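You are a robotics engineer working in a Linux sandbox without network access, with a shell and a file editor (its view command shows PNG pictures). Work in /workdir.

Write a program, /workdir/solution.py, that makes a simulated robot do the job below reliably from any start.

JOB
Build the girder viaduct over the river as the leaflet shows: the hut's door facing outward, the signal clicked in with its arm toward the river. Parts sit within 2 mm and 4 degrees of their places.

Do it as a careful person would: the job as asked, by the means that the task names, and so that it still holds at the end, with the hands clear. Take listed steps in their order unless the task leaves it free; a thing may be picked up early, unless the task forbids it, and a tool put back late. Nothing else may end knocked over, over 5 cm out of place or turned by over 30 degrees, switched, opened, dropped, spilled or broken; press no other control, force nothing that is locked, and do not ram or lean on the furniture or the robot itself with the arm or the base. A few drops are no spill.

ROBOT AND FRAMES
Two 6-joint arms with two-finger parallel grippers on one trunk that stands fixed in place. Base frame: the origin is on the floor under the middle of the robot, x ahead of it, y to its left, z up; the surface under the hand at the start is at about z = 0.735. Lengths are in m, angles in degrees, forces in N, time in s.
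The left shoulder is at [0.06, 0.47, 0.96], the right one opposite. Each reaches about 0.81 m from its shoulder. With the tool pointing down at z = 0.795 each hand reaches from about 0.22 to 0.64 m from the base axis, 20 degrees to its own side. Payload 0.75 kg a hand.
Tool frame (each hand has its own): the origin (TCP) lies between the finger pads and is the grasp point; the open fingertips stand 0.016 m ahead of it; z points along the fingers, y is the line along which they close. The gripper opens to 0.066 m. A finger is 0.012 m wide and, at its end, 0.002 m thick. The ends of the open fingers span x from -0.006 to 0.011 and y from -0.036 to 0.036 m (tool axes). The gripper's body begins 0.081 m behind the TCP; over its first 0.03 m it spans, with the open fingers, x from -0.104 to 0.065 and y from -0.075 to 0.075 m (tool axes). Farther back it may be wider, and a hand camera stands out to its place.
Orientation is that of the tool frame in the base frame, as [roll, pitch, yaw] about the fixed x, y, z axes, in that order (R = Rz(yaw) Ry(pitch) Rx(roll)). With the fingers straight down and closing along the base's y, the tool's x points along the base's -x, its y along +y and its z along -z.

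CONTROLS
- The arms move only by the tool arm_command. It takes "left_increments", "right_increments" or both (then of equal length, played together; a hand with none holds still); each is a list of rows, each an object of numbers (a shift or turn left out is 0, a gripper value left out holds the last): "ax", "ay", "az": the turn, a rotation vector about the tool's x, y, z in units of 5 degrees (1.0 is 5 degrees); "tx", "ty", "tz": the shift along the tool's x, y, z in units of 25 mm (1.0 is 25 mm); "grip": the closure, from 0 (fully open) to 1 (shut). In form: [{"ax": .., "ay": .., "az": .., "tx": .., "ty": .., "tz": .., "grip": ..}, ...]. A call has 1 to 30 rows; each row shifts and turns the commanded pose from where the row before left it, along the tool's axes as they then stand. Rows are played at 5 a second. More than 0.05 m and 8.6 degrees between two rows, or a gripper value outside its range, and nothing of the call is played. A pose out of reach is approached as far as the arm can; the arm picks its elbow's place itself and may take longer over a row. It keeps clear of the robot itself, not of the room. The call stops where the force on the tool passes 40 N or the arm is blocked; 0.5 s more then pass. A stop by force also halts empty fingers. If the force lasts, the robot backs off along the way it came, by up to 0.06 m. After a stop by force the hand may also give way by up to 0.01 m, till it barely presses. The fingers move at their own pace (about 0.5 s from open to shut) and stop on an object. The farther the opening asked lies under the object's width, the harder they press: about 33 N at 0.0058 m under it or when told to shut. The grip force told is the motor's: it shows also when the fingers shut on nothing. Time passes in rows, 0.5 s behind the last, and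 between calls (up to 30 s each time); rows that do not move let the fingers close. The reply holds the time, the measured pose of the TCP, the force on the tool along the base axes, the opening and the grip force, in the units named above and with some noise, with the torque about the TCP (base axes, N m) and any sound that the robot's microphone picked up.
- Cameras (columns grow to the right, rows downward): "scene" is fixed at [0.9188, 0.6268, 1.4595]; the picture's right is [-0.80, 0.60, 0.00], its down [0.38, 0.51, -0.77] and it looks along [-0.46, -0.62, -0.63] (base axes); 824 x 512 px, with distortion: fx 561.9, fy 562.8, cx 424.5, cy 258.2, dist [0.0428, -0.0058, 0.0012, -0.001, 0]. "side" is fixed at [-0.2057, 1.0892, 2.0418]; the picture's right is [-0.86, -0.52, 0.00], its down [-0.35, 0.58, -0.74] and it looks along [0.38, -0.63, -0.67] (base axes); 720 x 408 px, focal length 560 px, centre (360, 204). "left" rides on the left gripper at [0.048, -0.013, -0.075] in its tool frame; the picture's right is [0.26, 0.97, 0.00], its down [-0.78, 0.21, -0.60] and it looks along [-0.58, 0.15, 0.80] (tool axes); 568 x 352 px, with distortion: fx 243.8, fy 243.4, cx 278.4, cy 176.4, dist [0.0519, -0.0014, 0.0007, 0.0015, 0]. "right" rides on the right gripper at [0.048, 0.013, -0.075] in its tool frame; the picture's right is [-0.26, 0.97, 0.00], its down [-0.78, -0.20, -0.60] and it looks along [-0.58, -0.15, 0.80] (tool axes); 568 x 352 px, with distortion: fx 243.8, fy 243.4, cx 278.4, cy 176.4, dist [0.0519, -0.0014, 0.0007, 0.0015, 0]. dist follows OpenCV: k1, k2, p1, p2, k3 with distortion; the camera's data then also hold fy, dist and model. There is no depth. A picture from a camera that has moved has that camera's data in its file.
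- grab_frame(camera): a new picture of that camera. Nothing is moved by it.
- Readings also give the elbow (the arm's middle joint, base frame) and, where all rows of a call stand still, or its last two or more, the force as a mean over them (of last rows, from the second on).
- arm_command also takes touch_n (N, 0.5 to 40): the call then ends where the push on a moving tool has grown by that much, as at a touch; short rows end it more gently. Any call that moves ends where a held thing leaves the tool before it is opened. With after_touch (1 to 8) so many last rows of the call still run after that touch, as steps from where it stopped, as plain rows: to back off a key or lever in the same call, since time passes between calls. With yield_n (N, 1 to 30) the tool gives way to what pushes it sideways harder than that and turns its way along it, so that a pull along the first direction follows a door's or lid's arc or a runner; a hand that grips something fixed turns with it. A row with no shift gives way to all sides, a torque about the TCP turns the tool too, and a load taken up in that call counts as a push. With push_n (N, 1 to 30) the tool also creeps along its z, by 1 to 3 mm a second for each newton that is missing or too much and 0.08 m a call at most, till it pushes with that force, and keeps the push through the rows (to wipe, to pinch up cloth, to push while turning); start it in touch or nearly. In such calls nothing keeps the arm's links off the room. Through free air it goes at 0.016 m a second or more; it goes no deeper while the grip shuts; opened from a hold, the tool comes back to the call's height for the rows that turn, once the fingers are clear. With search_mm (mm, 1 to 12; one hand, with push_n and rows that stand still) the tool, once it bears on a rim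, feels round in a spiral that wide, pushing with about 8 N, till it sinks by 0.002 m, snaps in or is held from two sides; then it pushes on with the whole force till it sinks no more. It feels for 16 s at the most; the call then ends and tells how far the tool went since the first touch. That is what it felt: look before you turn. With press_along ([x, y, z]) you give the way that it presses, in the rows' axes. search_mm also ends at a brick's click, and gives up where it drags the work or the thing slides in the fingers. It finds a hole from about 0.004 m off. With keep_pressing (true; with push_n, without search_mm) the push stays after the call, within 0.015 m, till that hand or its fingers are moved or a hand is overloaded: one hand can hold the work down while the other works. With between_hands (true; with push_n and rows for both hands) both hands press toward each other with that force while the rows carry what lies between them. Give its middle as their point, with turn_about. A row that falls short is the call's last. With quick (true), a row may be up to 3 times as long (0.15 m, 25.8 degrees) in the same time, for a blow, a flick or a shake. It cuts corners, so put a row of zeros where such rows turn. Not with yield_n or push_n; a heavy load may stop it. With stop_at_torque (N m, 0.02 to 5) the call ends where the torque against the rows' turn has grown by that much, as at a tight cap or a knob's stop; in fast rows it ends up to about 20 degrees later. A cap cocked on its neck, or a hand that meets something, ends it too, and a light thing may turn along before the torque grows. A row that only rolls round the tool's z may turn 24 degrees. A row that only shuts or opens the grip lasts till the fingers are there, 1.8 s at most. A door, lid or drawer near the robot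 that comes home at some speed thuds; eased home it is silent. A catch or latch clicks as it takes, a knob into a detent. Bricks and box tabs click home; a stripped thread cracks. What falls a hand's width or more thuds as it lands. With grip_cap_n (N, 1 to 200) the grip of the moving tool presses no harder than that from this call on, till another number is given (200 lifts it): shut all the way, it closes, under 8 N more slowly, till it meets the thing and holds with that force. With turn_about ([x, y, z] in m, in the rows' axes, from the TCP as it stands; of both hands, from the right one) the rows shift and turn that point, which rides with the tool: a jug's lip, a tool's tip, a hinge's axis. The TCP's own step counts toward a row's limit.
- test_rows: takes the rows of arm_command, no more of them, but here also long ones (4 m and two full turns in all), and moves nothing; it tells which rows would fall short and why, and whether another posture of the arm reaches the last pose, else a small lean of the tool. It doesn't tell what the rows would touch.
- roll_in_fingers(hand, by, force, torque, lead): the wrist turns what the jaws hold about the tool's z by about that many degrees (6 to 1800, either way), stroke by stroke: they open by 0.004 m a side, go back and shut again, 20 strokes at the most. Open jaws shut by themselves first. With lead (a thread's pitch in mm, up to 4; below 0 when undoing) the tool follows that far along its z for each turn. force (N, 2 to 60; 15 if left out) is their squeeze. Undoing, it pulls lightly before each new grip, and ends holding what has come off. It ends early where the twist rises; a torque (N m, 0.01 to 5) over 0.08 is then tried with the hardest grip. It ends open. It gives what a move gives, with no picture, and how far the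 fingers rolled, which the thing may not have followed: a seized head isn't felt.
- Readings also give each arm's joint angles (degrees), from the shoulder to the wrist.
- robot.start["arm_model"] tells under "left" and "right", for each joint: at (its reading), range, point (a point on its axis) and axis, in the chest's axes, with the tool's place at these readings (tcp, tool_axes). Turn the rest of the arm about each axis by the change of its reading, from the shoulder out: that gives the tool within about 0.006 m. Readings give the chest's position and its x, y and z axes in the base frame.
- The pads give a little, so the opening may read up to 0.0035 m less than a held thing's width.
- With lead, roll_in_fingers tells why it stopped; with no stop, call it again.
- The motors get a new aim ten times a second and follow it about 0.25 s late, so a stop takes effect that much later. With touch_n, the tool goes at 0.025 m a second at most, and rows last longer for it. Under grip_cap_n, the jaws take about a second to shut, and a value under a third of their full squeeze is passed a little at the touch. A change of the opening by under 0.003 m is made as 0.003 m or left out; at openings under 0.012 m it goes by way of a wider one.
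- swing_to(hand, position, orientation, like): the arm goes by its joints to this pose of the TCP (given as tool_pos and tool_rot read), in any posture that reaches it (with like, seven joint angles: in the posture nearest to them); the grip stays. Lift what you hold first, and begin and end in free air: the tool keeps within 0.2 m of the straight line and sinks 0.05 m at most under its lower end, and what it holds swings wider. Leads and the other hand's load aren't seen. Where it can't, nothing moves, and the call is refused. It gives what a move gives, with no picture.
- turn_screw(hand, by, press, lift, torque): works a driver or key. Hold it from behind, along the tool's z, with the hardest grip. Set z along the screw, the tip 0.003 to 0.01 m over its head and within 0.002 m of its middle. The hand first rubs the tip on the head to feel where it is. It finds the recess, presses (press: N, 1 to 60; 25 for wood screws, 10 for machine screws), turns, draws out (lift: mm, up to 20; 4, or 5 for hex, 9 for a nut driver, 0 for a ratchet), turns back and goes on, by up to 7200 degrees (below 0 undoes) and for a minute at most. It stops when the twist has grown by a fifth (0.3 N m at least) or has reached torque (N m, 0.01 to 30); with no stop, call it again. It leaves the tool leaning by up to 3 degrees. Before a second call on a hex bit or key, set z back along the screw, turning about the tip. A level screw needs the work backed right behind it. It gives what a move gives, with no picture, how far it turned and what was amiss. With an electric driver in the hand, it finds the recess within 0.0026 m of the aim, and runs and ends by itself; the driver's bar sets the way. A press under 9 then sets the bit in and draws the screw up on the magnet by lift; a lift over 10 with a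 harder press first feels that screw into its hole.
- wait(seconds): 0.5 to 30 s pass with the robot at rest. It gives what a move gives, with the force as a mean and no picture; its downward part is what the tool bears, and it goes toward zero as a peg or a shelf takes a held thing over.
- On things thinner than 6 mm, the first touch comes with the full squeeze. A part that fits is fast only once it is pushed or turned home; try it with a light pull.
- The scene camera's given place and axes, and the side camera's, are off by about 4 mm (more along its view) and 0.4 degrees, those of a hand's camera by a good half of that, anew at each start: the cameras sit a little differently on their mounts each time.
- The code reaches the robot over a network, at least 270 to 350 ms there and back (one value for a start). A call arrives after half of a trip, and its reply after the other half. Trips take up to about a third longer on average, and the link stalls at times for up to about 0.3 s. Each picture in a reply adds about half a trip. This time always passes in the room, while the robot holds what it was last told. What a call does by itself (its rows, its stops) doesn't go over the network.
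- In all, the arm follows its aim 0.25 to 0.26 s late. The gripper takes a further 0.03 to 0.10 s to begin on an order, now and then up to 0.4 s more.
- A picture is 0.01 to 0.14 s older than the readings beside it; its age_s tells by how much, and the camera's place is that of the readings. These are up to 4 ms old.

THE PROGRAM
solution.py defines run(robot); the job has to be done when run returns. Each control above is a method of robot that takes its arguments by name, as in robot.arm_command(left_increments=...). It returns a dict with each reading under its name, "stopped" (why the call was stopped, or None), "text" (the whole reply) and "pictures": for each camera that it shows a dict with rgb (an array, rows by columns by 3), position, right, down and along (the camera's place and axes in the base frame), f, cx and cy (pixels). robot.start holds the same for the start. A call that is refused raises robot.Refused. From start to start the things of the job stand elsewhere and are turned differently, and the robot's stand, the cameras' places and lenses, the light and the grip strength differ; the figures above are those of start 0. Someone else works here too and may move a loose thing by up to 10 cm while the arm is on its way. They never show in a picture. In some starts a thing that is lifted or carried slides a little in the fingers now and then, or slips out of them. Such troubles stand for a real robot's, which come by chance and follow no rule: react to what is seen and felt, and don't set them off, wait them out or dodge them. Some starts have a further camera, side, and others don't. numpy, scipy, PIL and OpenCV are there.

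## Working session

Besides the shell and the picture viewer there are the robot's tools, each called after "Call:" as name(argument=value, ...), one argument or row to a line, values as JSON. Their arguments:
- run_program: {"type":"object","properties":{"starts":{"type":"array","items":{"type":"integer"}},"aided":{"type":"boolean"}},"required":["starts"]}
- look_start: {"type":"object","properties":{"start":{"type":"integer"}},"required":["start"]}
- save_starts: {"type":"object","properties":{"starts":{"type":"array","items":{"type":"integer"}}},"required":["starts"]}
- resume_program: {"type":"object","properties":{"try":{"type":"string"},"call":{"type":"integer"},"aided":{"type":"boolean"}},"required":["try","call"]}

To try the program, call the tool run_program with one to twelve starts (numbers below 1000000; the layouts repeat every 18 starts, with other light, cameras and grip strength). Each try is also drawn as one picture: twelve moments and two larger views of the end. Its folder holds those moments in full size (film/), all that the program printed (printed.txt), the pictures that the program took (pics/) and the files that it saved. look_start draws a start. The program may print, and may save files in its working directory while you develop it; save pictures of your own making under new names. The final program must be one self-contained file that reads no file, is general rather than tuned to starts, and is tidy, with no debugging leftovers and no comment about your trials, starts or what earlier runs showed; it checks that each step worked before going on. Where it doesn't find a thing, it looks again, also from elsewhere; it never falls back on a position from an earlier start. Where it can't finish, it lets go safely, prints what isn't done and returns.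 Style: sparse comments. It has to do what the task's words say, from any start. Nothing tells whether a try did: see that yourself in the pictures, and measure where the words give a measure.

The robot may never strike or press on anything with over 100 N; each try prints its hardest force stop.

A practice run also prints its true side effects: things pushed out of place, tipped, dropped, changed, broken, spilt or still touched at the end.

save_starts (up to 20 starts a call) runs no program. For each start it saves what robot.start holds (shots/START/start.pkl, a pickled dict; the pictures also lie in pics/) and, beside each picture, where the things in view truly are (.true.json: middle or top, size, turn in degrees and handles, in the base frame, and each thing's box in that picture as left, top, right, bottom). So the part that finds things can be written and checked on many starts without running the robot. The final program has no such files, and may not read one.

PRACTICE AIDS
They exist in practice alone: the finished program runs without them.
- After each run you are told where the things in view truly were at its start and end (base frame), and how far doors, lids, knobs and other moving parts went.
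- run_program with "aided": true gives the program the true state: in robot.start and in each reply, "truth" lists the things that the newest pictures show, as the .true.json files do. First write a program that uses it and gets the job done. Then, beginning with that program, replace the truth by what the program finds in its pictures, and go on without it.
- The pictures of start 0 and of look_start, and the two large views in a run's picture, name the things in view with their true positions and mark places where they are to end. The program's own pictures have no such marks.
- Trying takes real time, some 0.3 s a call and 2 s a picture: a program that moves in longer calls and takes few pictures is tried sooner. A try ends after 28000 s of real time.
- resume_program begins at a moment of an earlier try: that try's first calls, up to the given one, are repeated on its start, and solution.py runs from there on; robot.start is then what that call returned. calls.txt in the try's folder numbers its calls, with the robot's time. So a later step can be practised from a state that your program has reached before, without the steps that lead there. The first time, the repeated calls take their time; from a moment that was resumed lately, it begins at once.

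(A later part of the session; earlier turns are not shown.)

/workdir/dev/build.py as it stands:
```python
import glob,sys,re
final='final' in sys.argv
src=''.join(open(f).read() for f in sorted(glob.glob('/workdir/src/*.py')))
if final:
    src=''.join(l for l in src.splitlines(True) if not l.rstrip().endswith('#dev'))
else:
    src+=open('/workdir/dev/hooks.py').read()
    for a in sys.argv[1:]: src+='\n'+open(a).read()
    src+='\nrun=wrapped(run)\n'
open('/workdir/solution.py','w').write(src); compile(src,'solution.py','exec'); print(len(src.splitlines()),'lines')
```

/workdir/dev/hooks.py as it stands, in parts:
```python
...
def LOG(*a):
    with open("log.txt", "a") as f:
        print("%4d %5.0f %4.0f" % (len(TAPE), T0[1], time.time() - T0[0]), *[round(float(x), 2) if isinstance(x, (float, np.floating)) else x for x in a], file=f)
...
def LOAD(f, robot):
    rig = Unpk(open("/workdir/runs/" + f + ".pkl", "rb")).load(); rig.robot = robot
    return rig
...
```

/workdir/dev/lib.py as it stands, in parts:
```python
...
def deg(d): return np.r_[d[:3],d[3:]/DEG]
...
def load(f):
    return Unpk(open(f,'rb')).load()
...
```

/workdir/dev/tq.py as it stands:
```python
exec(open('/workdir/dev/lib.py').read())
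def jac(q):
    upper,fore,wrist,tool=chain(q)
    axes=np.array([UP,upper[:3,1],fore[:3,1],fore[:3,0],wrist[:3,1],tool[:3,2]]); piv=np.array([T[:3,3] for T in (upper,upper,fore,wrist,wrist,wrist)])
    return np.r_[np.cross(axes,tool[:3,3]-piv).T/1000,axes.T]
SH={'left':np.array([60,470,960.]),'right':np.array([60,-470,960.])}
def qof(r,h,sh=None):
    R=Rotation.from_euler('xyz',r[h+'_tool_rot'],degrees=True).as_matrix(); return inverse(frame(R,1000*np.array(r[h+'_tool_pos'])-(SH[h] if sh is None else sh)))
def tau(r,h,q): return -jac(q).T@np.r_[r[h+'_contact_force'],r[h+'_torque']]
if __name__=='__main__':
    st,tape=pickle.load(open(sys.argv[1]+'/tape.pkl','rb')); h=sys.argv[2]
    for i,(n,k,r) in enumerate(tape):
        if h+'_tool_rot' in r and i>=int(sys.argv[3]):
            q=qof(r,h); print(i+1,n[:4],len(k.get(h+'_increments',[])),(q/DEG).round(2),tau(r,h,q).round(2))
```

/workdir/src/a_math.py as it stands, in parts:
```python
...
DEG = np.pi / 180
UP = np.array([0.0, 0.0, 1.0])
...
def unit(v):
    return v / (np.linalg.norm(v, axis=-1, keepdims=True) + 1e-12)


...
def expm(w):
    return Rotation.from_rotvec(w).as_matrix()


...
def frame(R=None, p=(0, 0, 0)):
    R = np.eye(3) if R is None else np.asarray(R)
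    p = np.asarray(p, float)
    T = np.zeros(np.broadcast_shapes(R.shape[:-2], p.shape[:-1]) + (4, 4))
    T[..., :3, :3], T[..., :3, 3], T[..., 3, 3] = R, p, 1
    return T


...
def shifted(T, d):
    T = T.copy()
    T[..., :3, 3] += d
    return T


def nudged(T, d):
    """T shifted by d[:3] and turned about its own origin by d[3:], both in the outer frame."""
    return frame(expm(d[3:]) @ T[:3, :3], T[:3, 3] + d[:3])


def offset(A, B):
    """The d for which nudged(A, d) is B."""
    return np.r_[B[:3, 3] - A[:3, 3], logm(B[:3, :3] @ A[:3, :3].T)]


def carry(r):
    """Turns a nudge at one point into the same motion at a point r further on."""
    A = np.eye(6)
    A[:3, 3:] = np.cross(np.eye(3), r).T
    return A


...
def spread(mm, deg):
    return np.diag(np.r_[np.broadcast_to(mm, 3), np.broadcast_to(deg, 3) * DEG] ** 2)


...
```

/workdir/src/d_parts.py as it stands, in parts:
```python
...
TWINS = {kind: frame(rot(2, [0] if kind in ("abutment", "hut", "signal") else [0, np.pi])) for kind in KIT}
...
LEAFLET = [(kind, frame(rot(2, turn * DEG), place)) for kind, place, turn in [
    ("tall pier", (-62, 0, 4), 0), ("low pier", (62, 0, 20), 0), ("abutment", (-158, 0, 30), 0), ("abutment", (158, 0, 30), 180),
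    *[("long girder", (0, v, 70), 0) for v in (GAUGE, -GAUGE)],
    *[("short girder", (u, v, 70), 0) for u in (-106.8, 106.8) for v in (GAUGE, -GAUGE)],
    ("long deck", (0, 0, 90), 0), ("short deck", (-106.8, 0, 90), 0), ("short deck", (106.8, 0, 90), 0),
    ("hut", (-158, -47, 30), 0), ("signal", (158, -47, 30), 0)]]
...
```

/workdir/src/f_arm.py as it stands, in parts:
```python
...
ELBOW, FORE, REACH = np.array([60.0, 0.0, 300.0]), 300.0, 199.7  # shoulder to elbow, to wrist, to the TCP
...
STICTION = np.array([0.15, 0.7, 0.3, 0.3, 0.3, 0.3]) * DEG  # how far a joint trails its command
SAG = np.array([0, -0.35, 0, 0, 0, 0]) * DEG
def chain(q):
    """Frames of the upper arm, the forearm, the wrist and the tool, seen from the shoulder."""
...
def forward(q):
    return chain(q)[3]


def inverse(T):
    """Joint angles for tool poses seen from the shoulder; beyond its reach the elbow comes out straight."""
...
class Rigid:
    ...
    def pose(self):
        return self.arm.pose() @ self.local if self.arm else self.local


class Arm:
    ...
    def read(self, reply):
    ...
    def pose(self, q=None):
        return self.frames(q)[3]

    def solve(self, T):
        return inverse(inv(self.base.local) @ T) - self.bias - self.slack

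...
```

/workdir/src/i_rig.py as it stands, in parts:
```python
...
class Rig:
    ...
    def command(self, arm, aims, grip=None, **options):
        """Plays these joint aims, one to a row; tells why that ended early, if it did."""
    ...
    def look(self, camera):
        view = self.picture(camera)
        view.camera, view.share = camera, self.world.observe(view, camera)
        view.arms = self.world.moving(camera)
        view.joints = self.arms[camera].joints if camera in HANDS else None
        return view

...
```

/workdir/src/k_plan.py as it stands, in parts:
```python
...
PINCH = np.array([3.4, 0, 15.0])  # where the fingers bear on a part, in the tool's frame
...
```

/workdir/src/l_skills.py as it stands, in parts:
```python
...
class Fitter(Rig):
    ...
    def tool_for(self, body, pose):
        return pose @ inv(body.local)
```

```bash
cd /workdir; cat > dev/inc.py <<'E'
exec(open('/workdir/dev/tq.py').read().split("if __name__")[0])
def rowsT(rows):
    T=np.eye(4)
    for r in rows: T=T@frame(expm(np.array([r.get(k,0) for k in ('ax','ay','az')])*5*DEG),np.array([r.get(k,0) for k in ('tx','ty','tz')])*25)
    return T
if __name__=='__main__':
    st,tape=pickle.load(open(sys.argv[1]+'/tape.pkl','rb')); h=sys.argv[2]; last=None
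    for i,(n,k,r) in enumerate(tape):
        if h+'_tool_rot' in r:
            q=qof(r,h); rows=k.get(h+'_increments',[])
            if last is not None and int(sys.argv[3])<=i<int(sys.argv[4]):
                T0=forward(last); T1=T0@rowsT(rows)
                print(i+1,len(rows),'%.1f'%(r['clock']-c),'cmd',deg(offset(T0,T1)),'act',deg(offset(T0,forward(q))),'| dq',(inverse(T1)-last)/DEG,(q-last)/DEG)
            last=q; c=r['clock']
E
python dev/inc.py runs/016_start3 left 0 62 | sed 's/  */ /g'
```

```text
3 3 2.3 cmd [ 1.01 2.01 -5. 0.2 0.27 0.35] act [-0. 1.7 -3.6 0.31 0.29 0.36] | dq [ 0.22 0.51 -0.01 -0. -0.14 -0.15] [ 0.1 0.35 0.01 0.07 0.1 -0.27]
4 2 1.2 cmd [ 1.42 1.17 -5.9 -0.04 0.01 0.15] act [ 1.1 3. -9.4 0.51 0.48 0.3 ] | dq [ 0.2 0.49 0.25 0.02 -0.76 -0.08] [ 0.28 0.98 -0.04 0.08 -0.23 -0.09]
5 1 1.1 cmd [ 0.87 -1.17 -2.25 -0.52 -0.44 0.03] act [ 1.4 -1.3 -2.3 -0.4 -0.39 0.32] | dq [ 0. -0.01 0.51 0. -1.16 -0.23] [-0. 0.23 0.06 0.07 -0.79 -0.49]
6 2 1.2 cmd [-0.85 0.3 -5.19 -0.23 -0.14 -0.22] act [ 0.3 -1.2 -0.7 -0.4 -0.39 -0.18] | dq [ 0. -0.02 1.1 0. -1.36 -0.01] [-0.05 -0.16 0.49 0.01 -0.9 -0.02]
7 9 2.6 cmd [-2.49 -2.33 18.11 0.71 0.3 -0.37] act [-2.7 -2.8 17. 0.39 0.09 -0.82] | dq [-0.45 -0.86 -2.01 0.07 3.54 0.5 ] [-0.45 -1.1 -1.3 -0.02 2.64 0.83]
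9 3 2.3 cmd [ 1.08 2.42 -6.11 -0.34 -0.19 0.31] act [ 1. 3.4 -7.5 -0.3 -0.19 0.34] | dq [ 0.29 -0.01 1.27 -0. -1.6 -0.29] [ 0.35 -0.06 1.62 0.05 -1.89 -0.32]
10 2 1.2 cmd [ 0.44 -0.11 -3.07 -0.05 -0.08 0.12] act [-0.1 0.6 -3.5 0.11 0.2 0.12] | dq [ 0.01 0.26 0.13 0.08 -0.46 -0.22] [ 0.05 0.32 0.06 -0.03 -0.16 -0.09]
11 1 1.2 cmd [ 0.69 -0.33 -2.96 -0.16 -0.25 0.06] act [ 1.9 -0.7 -1.4 -0.21 -0.49 0.36] | dq [ 0. 0.18 0.29 0.13 -0.74 -0.23] [-0. 0.21 -0.05 0.3 -0.59 -0.56]
12 3 1.4 cmd [-1.62 0.88 -7.74 -0.14 -0.02 -0.27] act [-0.4 0. -4.5 -0.4 -0.29 -0.09] | dq [ 0. 0.08 1.42 0. -1.63 -0.01] [ 0.01 -0.09 1.12 0.01 -1.51 -0.17]
13 9 2.6 cmd [-0.57 -2.94 19.82 0.47 0.06 -0.28] act [-2.8 -2.4 15.8 0.6 0.38 -0.77] | dq [-0.36 -0.83 -2.39 0.03 3.56 0.54] [-0.41 -0.86 -1.59 -0.12 3.03 0.94]
15 3 2.4 cmd [ 1.17 1.26 -4.99 -0.13 -0.02 0.31] act [ 1.8 0.3 -3.9 -0.4 -0.28 0.11] | dq [ 0.19 0.32 0.4 -0. -0.79 -0.26] [ 0.18 0.19 0.46 -0.03 -1.13 -0.12]
16 2 1.3 cmd [-0.11 1.9 -5.6 0.25 0.35 0.36] act [ 1. 3.4 -6. 0.21 0.39 0.74] | dq [ 0.14 0.46 0.21 0. -0.2 -0.26] [ 0.34 0.5 0.2 -0.03 -0.2 -0.44]
17 1 1.1 cmd [-0.81 0.04 -6.66 -0.41 -0.26 -0.14] act [-0.5 0.5 -5.4 -0.2 -0.09 0.06] | dq [ 0. 0. 1.37 0. -1.84 -0.17] [ 0.03 0.1 0.9 0.02 -1.19 -0.24]
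18 2 1.2 cmd [-0.72 -0.11 -6.42 -0.46 -0.32 -0.25] act [-0.8 -0.8 -6.2 -0.5 -0.39 -0.21] | dq [ 0. -0.02 1.38 0. -1.92 -0.07] [-0.07 0. 1.3 0.03 -1.93 -0.2 ]
19 9 2.7 cmd [ 0.45 -3.2 23.63 0.67 0.26 -0.3 ] act [-1.7 -4.4 22.9 0.6 0.48 -0.87] | dq [-0.32 -0.76 -3.34 -0.07 4.69 0.82] [-0.46 -0.89 -2.99 -0.34 4.5 1.3 ]
21 9 3.4 cmd [ 1.04 1.2 -0.69 0.38 1.76 0.23] act [ 1.8 1.9 -2. 0.47 1.68 0.48] | dq [ 0.48 1.26 -2.49 -1.2 2.67 1.01] [ 0.53 1.41 -2.49 -1.04 2.56 0.76]
22 2 1.3 cmd [-0.12 0.8 -4.48 0.03 0.05 0.04] act [-0. 0.2 -3.6 0. 0. -0. ] | dq [ 0.06 0.21 0.49 0.02 -0.63 -0.09] [ 0.02 0.21 0.31 0.03 -0.52 -0.07]
23 2 1.2 cmd [ 0.25 1.42 -5.38 0.1 0.04 0.2 ] act [-0.1 1. -5.2 0.11 0.3 0.32] | dq [ 0.1 0.3 0.49 0.11 -0.67 -0.23] [ 0.1 0.46 0.13 -0.08 -0.26 -0.24]
24 2 1.3 cmd [ 0.48 0.74 -3.58 0.02 -0.26 -0.06] act [ 0.6 0.7 -3.2 -0.11 -0.2 -0.02] | dq [ 0.03 0.08 0.59 0.25 -0.84 -0.11] [ 0.08 0.05 0.56 0.1 -0.83 -0.06]
25 2 1.2 cmd [-0.06 0.22 -6.47 0.07 -0.01 -0.04] act [ 0.3 0.3 -6.7 0.19 -0.11 0.04] | dq [-0. 0.47 0.4 0.11 -0.82 -0.12] [-0.03 0.56 0.29 0.3 -0.77 -0.28]
26 9 2.6 cmd [-0.5 -3.21 19.94 -0.23 0.16 -0.14] act [-1.9 -3.3 18. -0.1 0. -0.52] | dq [-0.18 -1.04 -2. -0.49 2.97 0.55] [-0.34 -1.22 -1.26 -0.27 2.36 0.63]
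28 9 3.6 cmd [ 0.44 0.53 2.14 -0.25 0.61 -0.14] act [ 0.9 0.7 4.9 -0.57 0.43 -0.11] | dq [ 0.29 0.05 -0.59 -0.74 0.74 0.75] [ 0.38 -0.36 -0.34 -0.86 0.54 0.8 ]
29 4 1.6 cmd [ 0.12 1.34 -8.58 0.45 0.16 0.25] act [ -0.7 3.1 -13. 0.91 0.66 0.65] | dq [ 0.02 0.75 0.26 0.31 -0.55 -0.39] [ 0.08 1.23 0.18 0.34 -0.21 -0.7 ]
30 1 1.1 cmd [ 1.42 -1.05 -0.32 -0.32 -0.45 -0.12] act [ 0.9 -0.7 -0.1 -0.11 -0.2 -0.02] | dq [-0. -0. 0.11 0.09 -0.66 0. ] [-0.01 0.11 -0.17 0.06 -0.16 -0.03]
31 2 1.3 cmd [ 0.48 0.07 -3.4 -0.24 -0.32 -0.16] act [ 2.7 -1.5 -2. -0.62 -0.88 -0.21] | dq [ 0.03 -0.02 0.74 0.08 -1.13 0. ] [ 0.04 -0.01 0.51 0.2 -1.58 -0.04]
32 3 1.4 cmd [-2.41 1.86 -7.54 0.28 0.4 0.06] act [-1.8 1.3 -4.8 0.2 0.19 0.04] | dq [-0. 0.22 1.04 -0. -0.76 -0.17] [-0.03 0.05 0.85 0.08 -0.6 -0.18]
33 9 2.7 cmd [ 0.34 -2.22 19.83 -0.18 0.19 -0.03] act [-0.7 -2.3 18.8 -0.19 0.21 -0.44] | dq [-0.05 -0.95 -2.16 -0.48 3.09 0.56] [-0.11 -1.11 -1.66 -0.51 2.7 0.87]
35 3 2.3 cmd [-0.42 1.36 -7.4 0.23 0.02 0.26] act [ 0.3 1.8 -6.8 0.11 0.2 0.32] | dq [ 0.01 0.37 0.76 0.26 -0.91 -0.46] [ 0.17 0.43 0.51 0.01 -0.7 -0.25]
36 2 1.2 cmd [-0.15 0.56 -5.13 0.06 -0.06 0.11] act [-0.6 0.8 -5.7 0.1 0.1 0.02] | dq [-0. 0.25 0.55 0.16 -0.78 -0.27] [ 0.02 0.28 0.6 0.06 -0.73 -0.12]
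37 1 1.0 cmd [ 0.62 0.05 -2.84 0. -0.18 0.16] act [ 0.8 2. -4.2 0.49 -0.12 0.49] | dq [-0. 0.22 0.16 0.18 -0.48 -0.28] [ 0.03 0.39 0.12 0.55 -0.18 -0.65]
38 2 1.2 cmd [-0.34 -0.59 -8.68 -0.74 -0.57 -0.1 ] act [-0.1 -2.2 -7.4 -0.61 -0.68 -0.21] | dq [-0. -0.03 1.86 -0.01 -2.73 -0.31] [-0.17 0.15 1.27 0.15 -2.31 -0.36]
39 9 2.7 cmd [ 0.17 -1.65 24.12 0.42 0.64 -0.38] act [-1.1 -2.2 25.4 -0.18 0.41 -0.64] | dq [-0.06 -0.86 -3.23 -0.47 4.74 1.17] [-0.07 -1.61 -2.06 -0.76 3.7 1.34]
41 4 2.5 cmd [ 0.26 1.27 -9.04 0.05 0.11 0.21] act [ 0.8 1.7 -9.6 0.2 0.19 0.44] | dq [ 0.12 0.56 0.71 0.04 -1.14 -0.26] [ 0.16 0.79 0.38 0.11 -0.84 -0.43]
42 2 1.2 cmd [-0.09 0.38 -3.93 -0.08 -0.1 -0.06] act [-0.6 0.9 -4.4 0. 0.1 -0. ] | dq [ 0.02 0.09 0.61 0.05 -0.84 -0.05] [ 0.05 0.12 0.64 -0.03 -0.68 -0.04]
43 1 1.0 cmd [ 0.68 -0.2 -2.94 -0.06 -0.2 0. ] act [ 0.5 0.2 -3.2 0.1 0.1 0.02] | dq [-0. 0.22 0.19 0.14 -0.58 -0.13] [ 0.05 0.4 -0.14 0.02 -0.12 0.01]
44 2 1.3 cmd [ 0.15 -0.2 -5.8 -0.21 -0.24 -0.01] act [ 1.2 -0.7 -2.8 -0.41 -0.59 0.13] | dq [-0. 0.24 0.74 0.08 -1.28 -0.2 ] [-0.01 -0.01 0.65 0.19 -1.31 -0.38]
45 9 2.7 cmd [-0.98 -1.15 21.39 0.02 0.42 -0.21] act [-2. -1.7 19.3 -0.19 0.11 -0.54] | dq [-0.05 -1.25 -1.92 -0.52 3.43 0.8 ] [-0.17 -1.55 -0.9 -0.43 2.32 0.83]
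47 3 2.2 cmd [ 0.31 0.93 -8.15 0.2 -0.17 0.11] act [ 1. 1.1 -9. 0.1 0.1 0.12] | dq [-0. 0.48 0.73 0.37 -1.17 -0.38] [ 0.15 0.74 0.37 0.07 -0.97 -0.13]
48 2 1.3 cmd [-0.11 0.8 -3.67 0.04 -0.17 0.16] act [ 0.5 2. -4.2 0.28 -0.31 0.45] | dq [-0. 0.06 0.64 0.22 -0.76 -0.34] [ 0.02 0.1 0.68 0.56 -0.74 -0.71]
49 1 1.0 cmd [-0.53 -0.07 -5.76 -0.37 -0.26 -0.06] act [-0.2 -0.3 -4.5 -0.2 -0.19 -0.14] | dq [-0. -0.01 1.2 -0. -1.63 -0.18] [-0.02 0.11 0.71 0.04 -1.11 -0.06]
50 2 1.2 cmd [-0.82 0.23 -5.49 -0.3 -0.19 -0.03] act [-0.4 -0.3 -5.9 -0.2 -0.09 -0.04] | dq [-0. -0.02 1.16 -0. -1.48 -0.19] [-0.02 0.27 0.68 -0.01 -1.15 -0.15]
51 9 2.7 cmd [ 1.11 -2.01 23.24 0.32 0.39 -0.22] act [-2.4 -1.7 19.9 0.42 0.58 -0.23] | dq [-0.06 -0.79 -3.19 -0.34 4.4 0.91] [-0.26 -1.09 -1.98 -0.34 3.74 0.61]
53 9 3.6 cmd [ 1.54 -1.41 1.6 -0.61 2.17 -0.18] act [ 3.2 -2.4 4. -1. 1.85 -0.68] | dq [ 0.68 1.35 -3.13 -2.26 2.8 1.81] [ 0.77 1.21 -3.29 -2.41 2.54 2.4 ]
54 4 1.6 cmd [-1.04 2.51 -8.17 0.54 0.29 0.77] act [-1.4 3.1 -6.6 0.41 0.28 0.96] | dq [ 0.02 0.47 0.69 0.33 -0.51 -0.9 ] [ 0.07 0.14 1.01 0.25 -0.57 -1.02]
55 2 1.2 cmd [ 0.76 0.2 -6.14 0.2 -0. -0.01] act [ 0.9 -0.2 -6.9 0. 0. 0. ] | dq [ 0.01 0.64 -0. 0.18 -0.5 -0.08] [ 0.05 0.67 0.08 0.03 -0.76 -0.04]
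56 1 1.1 cmd [ 0.08 0.73 -2.64 0.23 0. 0.06] act [-0.9 2. -5.4 0.81 0.57 0.31] | dq [-0. 0.22 0.11 0.2 -0.16 -0.13] [ 0. 0.73 -0.37 0.25 0.64 -0.31]
57 2 1.3 cmd [ 0.98 -1.22 -3.44 -0.53 -0.53 -0.17] act [ 2.3 -0.6 -2.7 -0.42 -0.89 -0.16] | dq [-0. -0.01 0.75 -0.01 -1.5 0.01] [ 0.02 -0.07 0.76 0.34 -1.63 -0.1 ]
58 9 2.6 cmd [-0.69 -2.36 20.38 -0.43 0.23 -0.64] act [-1.2 -3.7 22. -0.69 0.03 -0.7 ] | dq [-0.04 -1.3 -1.59 -0.7 2.67 1.1 ] [-0.15 -1.56 -1.39 -0.74 2.42 1.02]
60 9 3.4 cmd [-1.48 0.22 -2.94 0.94 -0.42 -0. ] act [-1.6 -0.2 -3.9 0.58 -0.23 -0.01] | dq [-0.43 0.15 0.34 1.09 -0.11 -0.71] [-0.33 0.17 0.47 0.67 -0.37 -0.53]
61 3 1.4 cmd [ 0.79 1.9 -4.9 0.5 -0.21 0.31] act [-0. 2.1 -4. 0.38 -0.32 0.26] | dq [ 0.01 0.34 0.34 0.6 -0.46 -0.51] [-0.02 -0.03 0.89 0.6 -0.78 -0.54]
62 2 1.2 cmd [ 1.08 0.72 -5.47 0.13 0.02 0.22] act [ 0.3 3. -8.2 1.1 0.26 0.37] | dq [ 0.09 0.57 -0. 0.12 -0.44 -0.22] [ 0.01 0.96 -0.2 0.72 0.24 -0.53]
```

```bash
cd /workdir
cat > exp/e7.py <<'E'
SPARE = np.array([0.3, 1.0, 0.5, 0.4, 0.4, 0.5]) * DEG
def slipped(w, body, mm, deg_):
    C = carry(body.local[:3, 3] - PINCH)
    w.P[body.slot, body.slot] += C @ spread(mm, (deg_ / 4, deg_, deg_ / 4)) @ C.T
def line_up(self, arm, goal, back):
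    sides = 2.2 * np.cross(unit(back), unit(np.cross(unit(back), goal[:3, 1] + goal[:3, 0]))) @ expm(unit(back) * np.arange(12)[:, None] * 30 * DEG)
    starts = arm.solve(np.array([shifted(goal, back + s) for s in sides]))
    runs = arm.solve(goal) - starts
    k = np.argmax((np.abs(runs) / (0.15, 0.4, 0.6, 1, 0.6, 1))[:, [0, 1, 2, 4]].min(1))
    start, side = starts[k], np.sign(runs[k])
    top = start - side * SPARE
    lift = arm.solve(shifted(arm.pose(), back * max(0, (arm.pose(start)[:3, 3] - arm.pose()[:3, 3]) @ back / (back @ back))))
    path = np.array([(arm.joints + lift) / 2, lift, (lift + top) / 2, top, top] + [top + (start - top) * t for t in (.25, .5, .75, 1)])
    drag, aims = arm.drag, []
    if arm.free: arm.aim = arm.arrival + SAG + STICTION * drag
    for step, q in zip(np.diff(np.r_[[arm.joints], path], axis=0), path):
        drag = np.clip(drag + np.clip(step / (0.03 * DEG), -1, 1), -1, 1)
        aims.append(q + SAG + STICTION * drag)
    a, b = forward(np.array(aims[-2:]))
    aims.insert(-1, inverse(nudged(b, np.r_[0, 0, 0, 0.27 * DEG * unit(offset(a, b)[3:])])))
    arm.drag = drag
    self.command(arm, np.array(aims))
    arm.free = True
    return sides[k]
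def inch(self, arm, goal, foot):
    move = (goal @ foot - arm.pose(arm.arrival) @ foot)[:3, 3]
    A = forward(arm.aim)
    step = inverse(shifted(A, move)) - arm.aim
    if step[0] * arm.drag[0] < 0:
        centre = A[:3, 3] - REACH * A[:3, 2]
        move = move - step[0] * np.cross(UP, centre)
    n = 1 + int(np.linalg.norm(move) / 3.5)
    self.command(arm, np.array([inverse(shifted(A, move * t)) for t in np.linspace(0, 1, n + 1)[1:]]))
    return step * arm.drag / DEG
def run(robot):
    rig = LOAD("011_start3/hover", robot); w = rig.world
    for a in rig.arms.values(): a.arrival = a.joints; a.free = True
    body = next(b for b in w.parts if b.arm); arm = body.arm
    place = LEAFLET[0][1]
    if (w.river.pose @ place)[:3, 0] @ body.pose[:3, 0] < 0: place = place @ TWINS[body.kind][1]
    at = lambda h: rig.tool_for(body, shifted(w.river.pose @ place, h * UP))
    off = lambda: deg(offset(w.river.pose @ place, body.pose))
    for trial in range(16):
        side = line_up(rig, arm, at(6), 13 * UP)
        slipped(w, body, .4, 2); b0 = body.local; rig.look(arm.hand); moved = deg(offset(b0, body.local))
        LOG("top", off(), "inhand", moved, side)
        for _ in range(3):
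            if np.abs(off()[3:] / (.8, .8, .3)).max() > 1:
                side = line_up(rig, arm, at(6), 13 * UP); LOG("top", off())
        for h, keep in ((14.5, .35), (11.5, .08), (8.5, 0), (2.5, 0)):
            left = inch(rig, arm, shifted(at(h), keep * side), body.local)
            LOG("  ", h, off(), left)
        LOG("IN" if off()[2] < 4.4 else "OUT"); arm.free = False
E
python dev/build.py exp/e7.py
```

```text
1928 lines
```

Call:
resume_program(
  try="011_start3",
  call=69,
)

```text
start 3: the program ran to its end; ended at 406 s after 102 calls; force stops 0; side effects: via tall is still touched; picture: runs/017_start3/film.png
truly, at the start (base frame, m): tall pier middle [0.329, 0.278, 0.78], turned 91.0 degrees; low pier middle [0.57, 0.278, 0.772], turned -45.0 degrees; abutment middle [0.629, -0.258, 0.78], turned -151.0 degrees; abutment middle [0.533, -0.299, 0.78], turned -111.0 degrees; long girder middle [0.345, 0.05, 0.757], turned -90.0 degrees; short girder middle [0.308, 0.187, 0.757], turned -116.0 degrees; short girder middle [0.345, -0.09, 0.757], turned -90.0 degrees; long girder middle [0.596, 0.174, 0.757], turned 90.0 degrees; short girder middle [0.363, 0.315, 0.757], turned -176.0 degrees; short girder middle [0.393, -0.09, 0.757], turned -90.0 degrees; long track deck middle [0.438, 0.466, 0.746], turned 161.0 degrees; short track deck middle [0.39, -0.211, 0.75], turned -153.0 degrees; short track deck middle [0.361, -0.321, 0.75], turned 14.0 degrees; brick hut middle [0.304, 0.109, 0.765], turned 0.0 degrees; semaphore signal middle [0.44, 0.298, 0.798], turned -90.0 degrees; river scene middle [0.505, 0.05, 0.766], turned -90.0 degrees
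truly, at the end (base frame, m): tall pier middle [0.505, 0.11, 0.79], turned -90.0 degrees; low pier middle [0.57, 0.278, 0.772], turned -45.0 degrees; abutment middle [0.629, -0.258, 0.78], turned -150.0 degrees; abutment middle [0.533, -0.299, 0.78], turned -111.0 degrees; long girder middle [0.345, 0.05, 0.757], turned -90.0 degrees; short girder middle [0.308, 0.187, 0.757], turned -116.0 degrees; short girder middle [0.345, -0.09, 0.757], turned -90.0 degrees; long girder middle [0.596, 0.174, 0.757], turned 90.0 degrees; short girder middle [0.363, 0.315, 0.757], turned -176.0 degrees; short girder middle [0.393, -0.09, 0.757], turned -90.0 degrees; long track deck middle [0.438, 0.466, 0.746], turned 161.0 degrees; short track deck middle [0.39, -0.211, 0.75], turned -153.0 degrees; short track deck middle [0.361, -0.321, 0.75], turned 14.0 degrees; brick hut middle [0.304, 0.109, 0.765], turned 0.0 degrees; semaphore signal middle [0.44, 0.297, 0.798], turned -90.0 degrees; river scene middle [0.505, 0.05, 0.766], turned -90.0 degrees
```

```bash
cd /workdir; cat runs/017_start3/log.txt | cut -c16-130 | sed 's/  */ /g' | head -75; grep -c IN runs/017_start3/log.txt
```

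```text
 top [ 1.02 1.14 18.45 0.04 -0.08 0.32] inhand [ 0.08 -0.14 -0.15 0.08 0.05 -0. ] [1.57 1.54 0. ]
 top [-0.52 2.85 14.89 0.52 0.32 -0.13]
 14.5 [ 0.52 1.4 14.08 0.62 0.42 -0.12] [ 0.11 0.58 -1.03 -0.02 -0.46 0.02]
 11.5 [-0.71 0.73 11.09 0.73 0.52 -0.09] [ 0.13 0.32 -0.09 0.03 0.2 0.18]
 8.5 [ 0.18 -0.46 9.28 0.73 0.52 -0.09] [ 0.01 0.43 -0.31 0.01 0.12 0.03]
 2.5 [ 2.28 -2.49 7.16 0.33 0.03 -0.05] [-0.02 0.41 0.58 0.08 0.97 0.17]
 OUT
 top [ 0.03 3.13 16.61 0.42 0.24 -0.01] inhand [ 0.03 0.07 -0.05 -0.08 0.02 -0.13] [1.57 1.54 0. ]
 14.5 [-1.16 1.73 11.89 0.61 0.46 -0.17] [ 0.19 0.68 -0.85 0.01 -0.2 0.16]
 11.5 [ 1.26 -0.3 11.98 0.5 0.37 -0.1 ] [ 0.03 0.51 -0.9 -0.03 -0.39 -0.04]
 8.5 [ 0.6 -2.03 10.98 0.41 0.27 -0.01] [ 0.07 -0.02 0.73 0.07 0.69 0.21]
 2.5 [ 0.88 -2.06 5.86 0.3 -0.13 -0.11] [-0.12 0.23 1.27 0.11 1.49 0.18]
 OUT
 top [-2.59 3.33 14.8 0.45 0.79 0.05] inhand [ 0.56 -0.13 -0.17 0.07 0.42 -0.13] [1.57 1.54 0. ]
 14.5 [ 0.28 0.62 14.26 0.39 0.68 0.02] [ 0.01 0.99 -1.77 -0.06 -0.77 -0.14]
 11.5 [ 0.1 0.75 12.67 0.49 0.88 0.03] [0.05 0.25 0.07 0.03 0.31 0.11]
 8.5 [-0.46 0.72 7.57 0.7 1.07 -0.02] [0.07 0.41 0.05 0.05 0.44 0.16]
 2.5 [ 0.36 -1.04 5.75 0.5 0.78 -0.05] [ 0.02 0.58 -0.1 0.04 0.47 0.12]
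 OUT
 top [-0.21 2.26 16.08 0.57 -0.26 -0.46] inhand [-0.74 0.17 0.19 -0.09 -0.57 0.16] [1.58 1.54 0. ]
 top [ 2.45 0.44 21.06 -0.55 -0.14 0.27]
 14.5 [ 0.97 -0.51 16.06 -0.64 -0.14 0.16] [0.13 0.14 1.04 0.11 1.15 0.36]
 11.5 [ 0.19 0.42 10.85 -0.54 -0.15 0.19] [0.01 0.11 0.7 0.07 0.8 0.17]
 8.5 [ 0. 0.43 8.44 -0.54 -0.15 0.3 ] [0.05 0.22 0.06 0.03 0.26 0.1 ]
 2.5 [ 0.12 0.12 2.13 -0.53 -0.16 0.21] [0.03 0.54 0.16 0.07 0.69 0.18]
 IN
 top [ 1.94 1.97 18.41 0.01 -0.97 0.3 ] inhand [-1.3 -0.13 0.24 0.12 -1.08 -0.02] [1.57 1.54 0. ]
 top [ 3.39 -0.17 22.41 -0.58 -0.34 -0.08]
 14.5 [ 1.42 0.66 14.09 -0.47 -0.34 -0.04] [ 0.14 -0.04 1.65 0.13 1.57 0.43]
 11.5 [-0.08 -0.98 11.8 -0.57 -0.34 -0.05] [0.13 0.06 0.41 0.05 0.44 0.22]
 8.5 [-0.53 -0.88 8.99 -0.57 -0.44 -0.14] [-0.08 0.12 0.43 0.03 0.56 0.02]
 2.5 [ 0.03 0.16 2.27 -0.47 -0.55 -0.1 ] [-0.11 0.48 0.4 0.06 0.88 0.05]
 IN
 top [ 4.4 0.14 20.89 -0.45 -0.96 -0.08] inhand [-0.72 -0.07 0.07 0.05 -0.64 -0.01] [1.57 1.54 0. ]
 top [ 0.97 1.72 19.44 0.2 0.02 0.04]
 14.5 [ 0.17 1.99 13.34 0.4 0.32 0.08] [0.12 0.46 0.1 0.05 0.54 0.22]
 11.5 [-1.67 0.85 10.44 0.61 0.41 0.02] [ 0.15 0.43 -0.45 0.01 -0.05 0.15]
 8.5 [-0.18 -0.34 6.93 0.61 0.41 0.02] [-0.05 0.59 -0.75 -0.02 -0.15 -0.08]
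 2.5 [ 0.43 -0.4 3.22 0.71 0.41 0.04] [-0.04 0.3 0.3 0.03 0.6 0.06]
 IN
 top [ 1.23 0.76 17.18 0.26 -0.3 0.03] inhand [-0.16 0.08 0.13 -0.06 -0.13 -0.06] [1.57 1.55 0. ]
 14.5 [ 1.94 0.11 16.58 0.06 -0.49 -0.12] [0.07 0.31 0.01 0.03 0.3 0.13]
 11.5 [ 0.92 0.51 10.88 0.07 -0.39 0.1 ] [0.12 0.04 0.94 0.08 0.95 0.29]
 8.5 [ 0.23 0.7 8.67 0.08 -0.39 0.1 ] [0.1 0.1 0.29 0.04 0.37 0.17]
 2.5 [-0.44 -0.06 1.67 0.18 -0.19 0.13] [0.07 0.55 0.19 0.06 0.72 0.2 ]
 IN
 top [-0.17 2.05 16.65 0.43 -0.08 0.19] inhand [-0.22 -0.04 -0.13 0.01 -0.2 -0.02] [1.57 1.54 0. ]
 14.5 [-0.51 1.24 14.37 0.55 0.08 0.16] [ 0.08 0.53 -0.53 0.01 -0.01 0.08]
 11.5 [-0.2 1.11 10.36 0.76 0.28 0.19] [ 0.04 0.5 -0.4 0.01 0.1 0.06]
 8.5 [-0.49 0.11 8.06 0.76 0.28 0.19] [ 0.07 0.35 -0.31 0.01 0.03 0.08]
 2.5 [ 0.65 -0.15 4.34 0.86 0.18 0.11] [-0.03 0.52 0.11 0.04 0.63 0.08]
 IN
 top [ 2.68 1.24 17.94 0. -1.07 -0.06] inhand [-1.31 -0.04 0.29 0.07 -1.09 0.01] [1.57 1.54 0. ]
 top [-0.5 3.58 16.68 0.41 0.51 0.14]
 14.5 [ 0.13 0.59 14.06 0.41 0.41 0.04] [ 0.16 0.86 -1.22 -0. -0.38 0.12]
 11.5 [-1.11 0.13 12.27 0.51 0.51 0.06] [0.04 0.25 0.02 0.02 0.27 0.08]
 8.5 [-1.04 -0.24 8.76 0.61 0.61 0.07] [-0.07 0.5 -0.22 0.01 0.29 -0.03]
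 2.5 [ 0.88 -0.87 5.94 0.51 0.31 0.07] [-0.09 0.61 0.06 0.03 0.68 0.01]
 OUT
 top [ 0.28 2.72 18.77 0.22 0.17 0.23] inhand [-0.04 0.14 0.03 -0.16 -0.01 -0.09] [1.56 1.55 0. ]
 14.5 [-1.12 2.64 12.46 0.55 0.58 0.14] [ 0.16 0.7 -0.45 0.03 0.22 0.2 ]
 11.5 [-0.1 -0.29 11.16 0.45 0.48 0.13] [ 0.11 0.74 -1.23 -0.01 -0.5 0.04]
 8.5 [-0.44 -0.05 9.56 0.55 0.58 0.14] [-0.03 0.15 0.23 0.02 0.38 0.03]
 2.5 [ 0.27 -0.02 3.35 0.65 0.58 0.17] [-0.03 0.58 0.27 0.04 0.85 0.09]
 IN
 top [ 1.71 1.17 20.72 -0.17 -0.8 0.05] inhand [-0.89 -0.13 0.12 0.13 -0.77 0.07] [1.57 1.55 0. ]
 14.5 [ 0.71 0.3 15.15 -0.19 -0.78 0.07] [0.14 0.29 0.74 0.06 1.01 0.28]
 11.5 [ 0.28 0.29 10.95 -0.19 -0.68 0.08] [0.05 0.18 0.38 0.03 0.55 0.13]
 8.5 [ 0.03 0.19 8.34 -0.19 -0.78 0.09] [0.04 0.18 0.15 0.02 0.32 0.09]
 2.5 [ 0.24 -0.11 2.64 -0.19 -0.78 0.1 ] [0.02 0.47 0.26 0.04 0.72 0.12]
 IN
 top [ 2.55 2.35 18.48 0.52 -1.23 0.08] inhand [-1.68 0.42 0.12 -0.36 -1.38 0.05] [1.56 1.55 0. ]
 top [ 1.07 1.6 18.65 0.1 0.14 -0.14]
 14.5 [-0.27 -0.1 15.46 0.1 0.25 -0.04] [0.12 0.35 0.14 0.02 0.48 0.17]
 11.5 [ 1.01 -0.73 12.55 -0. 0.05 -0.14] [-0.04 0.31 0.18 0.01 0.5 0.01]
7
```

```bash
cd /workdir; cat > exp/e8.py <<'E'
SPARE = np.array([0.3, 1.0, 0.5, 0.4, 0.4, 0.5]) * DEG
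def slipped(w, body, mm, deg_):
    C = carry(body.local[:3, 3] - PINCH)
    w.P[body.slot, body.slot] += C @ spread(mm, (deg_ / 4, deg_, deg_ / 4)) @ C.T
def line_up(self, arm, goal, back):
    start = arm.solve(shifted(goal, back))
    side = np.where(arm.solve(goal) - start > -1e-4, 1, -1)
    top = start - side * SPARE
    lift = arm.solve(shifted(arm.pose(), back * max(0, (arm.pose(start)[:3, 3] - arm.pose()[:3, 3]) @ back / (back @ back))))
    path = np.array([(arm.joints + lift) / 2, lift, (lift + top) / 2, top, top] + [top + (start - top) * t for t in (.25, .5, .75, 1)])
    drag, aims = arm.drag, []
    if arm.free: arm.aim = arm.arrival + SAG + STICTION * drag
    for step, q in zip(np.diff(np.r_[[arm.joints], path], axis=0), path):
        drag = np.clip(drag + np.clip(step / (0.03 * DEG), -1, 1), -1, 1)
        aims.append(q + SAG + STICTION * drag)
    a, b = forward(np.array(aims[-2:]))
    aims.insert(-1, inverse(nudged(b, np.r_[0, 0, 0, 0.27 * DEG * unit(offset(a, b)[3:])])))
    arm.drag = drag
    self.command(arm, np.array(aims))
    arm.free = True
def inch(self, arm, move, hops=True):
    A = forward(arm.aim)
    step = (inverse(shifted(A, move)) - arm.aim) * arm.drag
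    back = hops * (step < np.array([-.015, -.06, -.1, -99, -99, -99]) * DEG)
    def at(dq):
        return inverse(shifted(A, chain(arm.aim + dq * arm.drag)[2][:3, 3] - chain(arm.aim)[2][:3, 3]))
    step = np.where(back, step, np.maximum(step, 0))
    turn = np.where(back, step - 2 * STICTION - SPARE, 0)
    n = 1 + int(np.linalg.norm(move) / 3.5) + 2 * back.any()
    rows = [at(turn / 2), at(turn), at(turn)] * back.any().item() + [at(turn + (step - turn) * t) for t in np.linspace(0, 1, n + 1)[1:]]
    self.command(arm, np.array(rows))
    return back[:3] * 1
def run(robot):
    rig = LOAD("011_start3/hover", robot); w = rig.world
    for a in rig.arms.values(): a.arrival = a.joints; a.free = True
    body = next(b for b in w.parts if b.arm); arm = body.arm
    place = LEAFLET[0][1]
    if (w.river.pose @ place)[:3, 0] @ body.pose[:3, 0] < 0: place = place @ TWINS[body.kind][1]
    at = lambda h: rig.tool_for(body, shifted(w.river.pose @ place, h * UP))
    off = lambda: deg(offset(w.river.pose @ place, body.pose))
    miss = lambda h: (w.river.pose @ place - arm.pose(arm.arrival) @ body.local)[:3, 3] + h * UP
    for trial in range(16):
        line_up(rig, arm, at(6), 13 * UP)
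        slipped(w, body, .4, 2); b0 = body.local; rig.look(arm.hand); moved = deg(offset(b0, body.local))
        out = [off().round(1)]
        for _ in range(3):
            if np.abs(off()[3:] / (.8, .8, .3)).max() > 1:
                line_up(rig, arm, at(6), 13 * UP); out = [_, off().round(1)]
        for h in (13, 10, 8.5, 8.5, 8.5, 8.5):
            out += [inch(rig, arm, miss(h)), off()[:3].round(1)]
            if h < 11 and np.linalg.norm(off()[:2]) < .35 and off()[2] < 10.5: break
        inch(rig, arm, miss(2.5), False)
        LOG("IN " if off()[2] < 4.4 else "OUT", *out, "|", off().round(1)); arm.free = False
E
python dev/build.py exp/e8.py
```

```text
1928 lines
```

Call:
resume_program(
  try="011_start3",
  call=69,
)

```text
start 3: the program ran to its end; ended at 530 s after 147 calls; force stops 0; side effects: via tall is still touched; picture: runs/018_start3/film.png
truly, at the start (base frame, m): tall pier middle [0.329, 0.278, 0.78], turned 91.0 degrees; low pier middle [0.57, 0.278, 0.772], turned -45.0 degrees; abutment middle [0.629, -0.258, 0.78], turned -151.0 degrees; abutment middle [0.533, -0.299, 0.78], turned -111.0 degrees; long girder middle [0.345, 0.05, 0.757], turned -90.0 degrees; short girder middle [0.308, 0.187, 0.757], turned -116.0 degrees; short girder middle [0.345, -0.09, 0.757], turned -90.0 degrees; long girder middle [0.596, 0.174, 0.757], turned 90.0 degrees; short girder middle [0.363, 0.315, 0.757], turned -176.0 degrees; short girder middle [0.393, -0.09, 0.757], turned -90.0 degrees; long track deck middle [0.438, 0.466, 0.746], turned 161.0 degrees; short track deck middle [0.39, -0.211, 0.75], turned -153.0 degrees; short track deck middle [0.361, -0.321, 0.75], turned 14.0 degrees; brick hut middle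 [0.304, 0.109, 0.765], turned 0.0 degrees; semaphore signal middle [0.44, 0.298, 0.798], turned -90.0 degrees; river scene middle [0.505, 0.05, 0.766], turned -90.0 degrees
truly, at the end (base frame, m): tall pier middle [0.505, 0.113, 0.787], turned -90.0 degrees; low pier middle [0.57, 0.278, 0.772], turned -45.0 degrees; abutment middle [0.629, -0.258, 0.78], turned -151.0 degrees; abutment middle [0.533, -0.299, 0.78], turned -111.0 degrees; long girder middle [0.345, 0.05, 0.757], turned -90.0 degrees; short girder middle [0.308, 0.187, 0.757], turned -116.0 degrees; short girder middle [0.345, -0.09, 0.757], turned -90.0 degrees; long girder middle [0.596, 0.174, 0.757], turned 90.0 degrees; short girder middle [0.363, 0.315, 0.757], turned -176.0 degrees; short girder middle [0.393, -0.09, 0.757], turned -90.0 degrees; long track deck middle [0.438, 0.466, 0.746], turned 161.0 degrees; short track deck middle [0.39, -0.211, 0.75], turned -153.0 degrees; short track deck middle [0.361, -0.321, 0.75], turned 14.0 degrees; brick hut middle [0.304, 0.109, 0.765], turned 0.0 degrees; semaphore signal middle [0.44, 0.297, 0.798], turned -90.0 degrees; river scene middle [0.505, 0.05, 0.766], turned -90.0 degrees
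```

```bash
cd /workdir; cat runs/018_start3/log.txt | cut -c16-330 | sed 's/  */ /g'
```

```text
 OUT 0 [ 0.2 1.1 17.2 0.2 -0. -0.2] [1 0 0] [-0.3 -0. 14.2] [0 0 0] [ 0.2 -0.6 9.4] [0 0 0] [ 0.4 -1.1 8.6] [0 1 0] [1.1 0.8 9.9] [1 0 0] [-0.2 0.9 8. ] [1 0 1] [ 0.6 -1.2 9.9] | [ 0.2 -1.1 5. 0.1 -0.3 -0.1]
 IN 0 [-0.9 -0.1 18.7 0.1 0.3 -0. ] [0 0 0] [-0.4 0.3 12.6] [0 0 0] [ 0.7 -0.3 10.3] [1 0 0] [-0.2 -0.7 7.9] [0 1 0] [-0.2 0.6 9.2] [1 0 1] [ 1.3 -0.5 8.5] [1 1 0] [-0. 0.3 9.5] | [0.3 0.2 1.3 0.1 0.2 0.1]
 IN 0 [-0.2 1.1 16.5 0.2 0.2 -0.1] [1 0 1] [ 1.1 -2.1 16.6] [0 0 0] [0.5 1. 9.1] [1 0 0] [-0.9 0.5 7.2] [0 0 1] [ 0.9 -0.9 9.6] [0 1 0] [ 0. 0.7 10.1] [1 0 1] [ 0.1 -0.1 6.2] | [-0.3 0.3 2.9 -0.1 -0.2 0.1]
 OUT 0 [ 1.6 0.5 18.9 -0.1 -0. 0.2] [1 0 0] [-0.4 -0.8 14.6] [0 0 0] [ 0.2 -0.9 11.3] [0 0 0] [1.1 0.4 8.6] [1 1 0] [-1.9 -0.3 9.4] [0 0 1] [ 0.8 -0.7 6.5] [0 1 0] [-0.4 1.8 8.6] | [ 0.6 0.8 5.1 -0.3 -0.2 0.5]
 IN [ 1.6 -0.5 20.5 -0.5 -0.3 0.1] [1 0 0] [-0.2 -0.8 12.7] [0 0 0] [ 0.2 -0.5 10.1] [0 0 0] [ 0.5 -0.1 8.1] [1 1 0] [-0.4 1.1 9. ] [1 0 1] [ 0.8 -0.2 8.9] [1 1 0] [-0.6 -0.3 9.2] | [ 0.1 0.3 2.6 -0.6 -0.4 0.3]
 IN 0 [ 0.1 -0.2 19.1 0.1 -0.1 0.3] [0 0 0] [ 0.9 -0.6 14. ] [0 0 0] [-0.4 0.5 8.9] [0 0 1] [-0. 0.6 8.6] [1 0 1] [ 1.2 -0.8 9.7] [1 1 0] [-0.6 0.1 9. ] [0 0 1] [0.2 0.6 8.1] | [ 1.4 0.9 2.7 -0. -0.3 0.4]
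 IN 0 [-0.3 0.8 18.5 0.1 0.3 0. ] [1 0 0] [-1. -0.1 13.8] [0 0 1] [ 0.7 -0.6 10.9] [0 1 0] [0.8 0.4 9.2] [1 0 0] [-1.5 -2.5 6.2] [0 1 0] [1.1 2.3 9. ] [1 0 1] [0.1 0.1 9. ] | [1.3 0.9 2.5 0.1 0.2 0.5]
 OUT 0 [-0.3 -0.4 19.7 -0.1 0.1 0.1] [0 0 0] [ 0.9 -0.6 14.9] [0 0 0] [-0.7 0.8 8.7] [0 0 1] [ 1.6 -0.3 9.2] [1 1 0] [-1.1 0.1 8.7] [0 0 1] [0.1 0. 9.5] | [ 1.9 -0.9 6.1 -0.4 -0.3 0.1]
 OUT 0 [-0.5 0. 20. -0.1 -0.1 -0.2] [0 0 0] [ 0.4 0.1 14.2] [1 0 0] [0. 0.5 8.2] [1 0 1] [ 1.7 -0.6 9.5] [1 1 0] [-0.2 -0.3 9.9] [0 0 0] [-0. -0.1 6.8] | [ 1. 0.1 5.5 -0.1 -0.3 0. ]
 OUT 0 [-1.4 2.3 17.2 0.4 0.3 -0.1] [1 0 1] [ 1.8 -1.2 15.4] [1 1 0] [ 0.4 -0.1 11.7] [0 0 0] [0.1 0.2 8.4] | [ 0.7 0. 5.4 -0.1 -0.3 0.2]
 IN 0 [ 0.8 0.7 19.2 -0. 0. 0.1] [1 0 0] [ 1.5 -1. 15.4] [1 1 0] [-0.2 -0.6 11.2] [0 0 0] [-0. -0.6 8.5] [0 1 0] [-0.2 1.1 7. ] [1 0 1] [0.8 0.2 8.9] [1 1 0] [-0.4 -0.3 9.1] | [ 0.1 -0. 2. -0.1 -0.2 0.3]
 IN 0 [ 0.3 -3.3 21.8 -0.3 -0.3 0. ] [0 0 0] [-0.2 0.1 12.1] [0 0 0] [ 0.1 0.1 10.2] | [ 1.6 1. 3.1 -0.1 -0.2 0.2]
 OUT [-1.6 -1.9 19. -0.1 -0.2 -0.2] [0 0 0] [ 1.7 -1. 16. ] [1 1 0] [0.6 0.1 9.9] [1 0 0] [-0.3 -0.4 7.4] [0 1 0] [-0.5 1.5 9.2] [1 0 1] [ 1.5 -1.1 7.4] [0 1 0] [-0.6 0.8 9.4] | [ 0.6 0.3 5.3 -0.6 -0.7 -0.2]
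 OUT 0 [ 0.4 -0.4 21.1 0.1 -0.1 0.1] [0 0 0] [-0. 0.2 13.7] [0 0 0] [-0. 0.6 11.3] [1 0 0] [-0.1 0.6 6.2] [1 1 1] [ 0.7 -1.1 9.6] [0 1 0] [0.2 0.4 8.9] [1 0 0] [-3.1 -1.8 5.9] | [-0.5 -1.7 6.2 -0. -0.3 -0.1]
 IN 0 [-1. -0. 17.7 -0. -0. -0.1] [0 0 0] [-0.7 1. 12.9] [1 0 1] [1.1 0.1 9.9] [1 1 0] [ 1.6 -0.7 10.1] [1 1 0] [-0.9 -0.8 8.6] [0 0 0] [-1.3 -0.2 6.5] [0 0 1] [1.5 0.9 8.5] | [ 1.2 0.8 3.4 -0. -0. 0.1]
 IN 0 [-0.4 0.5 18.1 0. 0.1 -0.3] [0 0 0] [-0.1 0.6 13.9] [1 0 0] [-1.9 1.4 7.9] [0 0 1] [ 2.5 -2.1 11.7] [0 1 0] [ 0. -0.3 8.9] | [ 0.9 0.7 3.1 -0.2 -0.2 -0.2]
 end, MB 162
```

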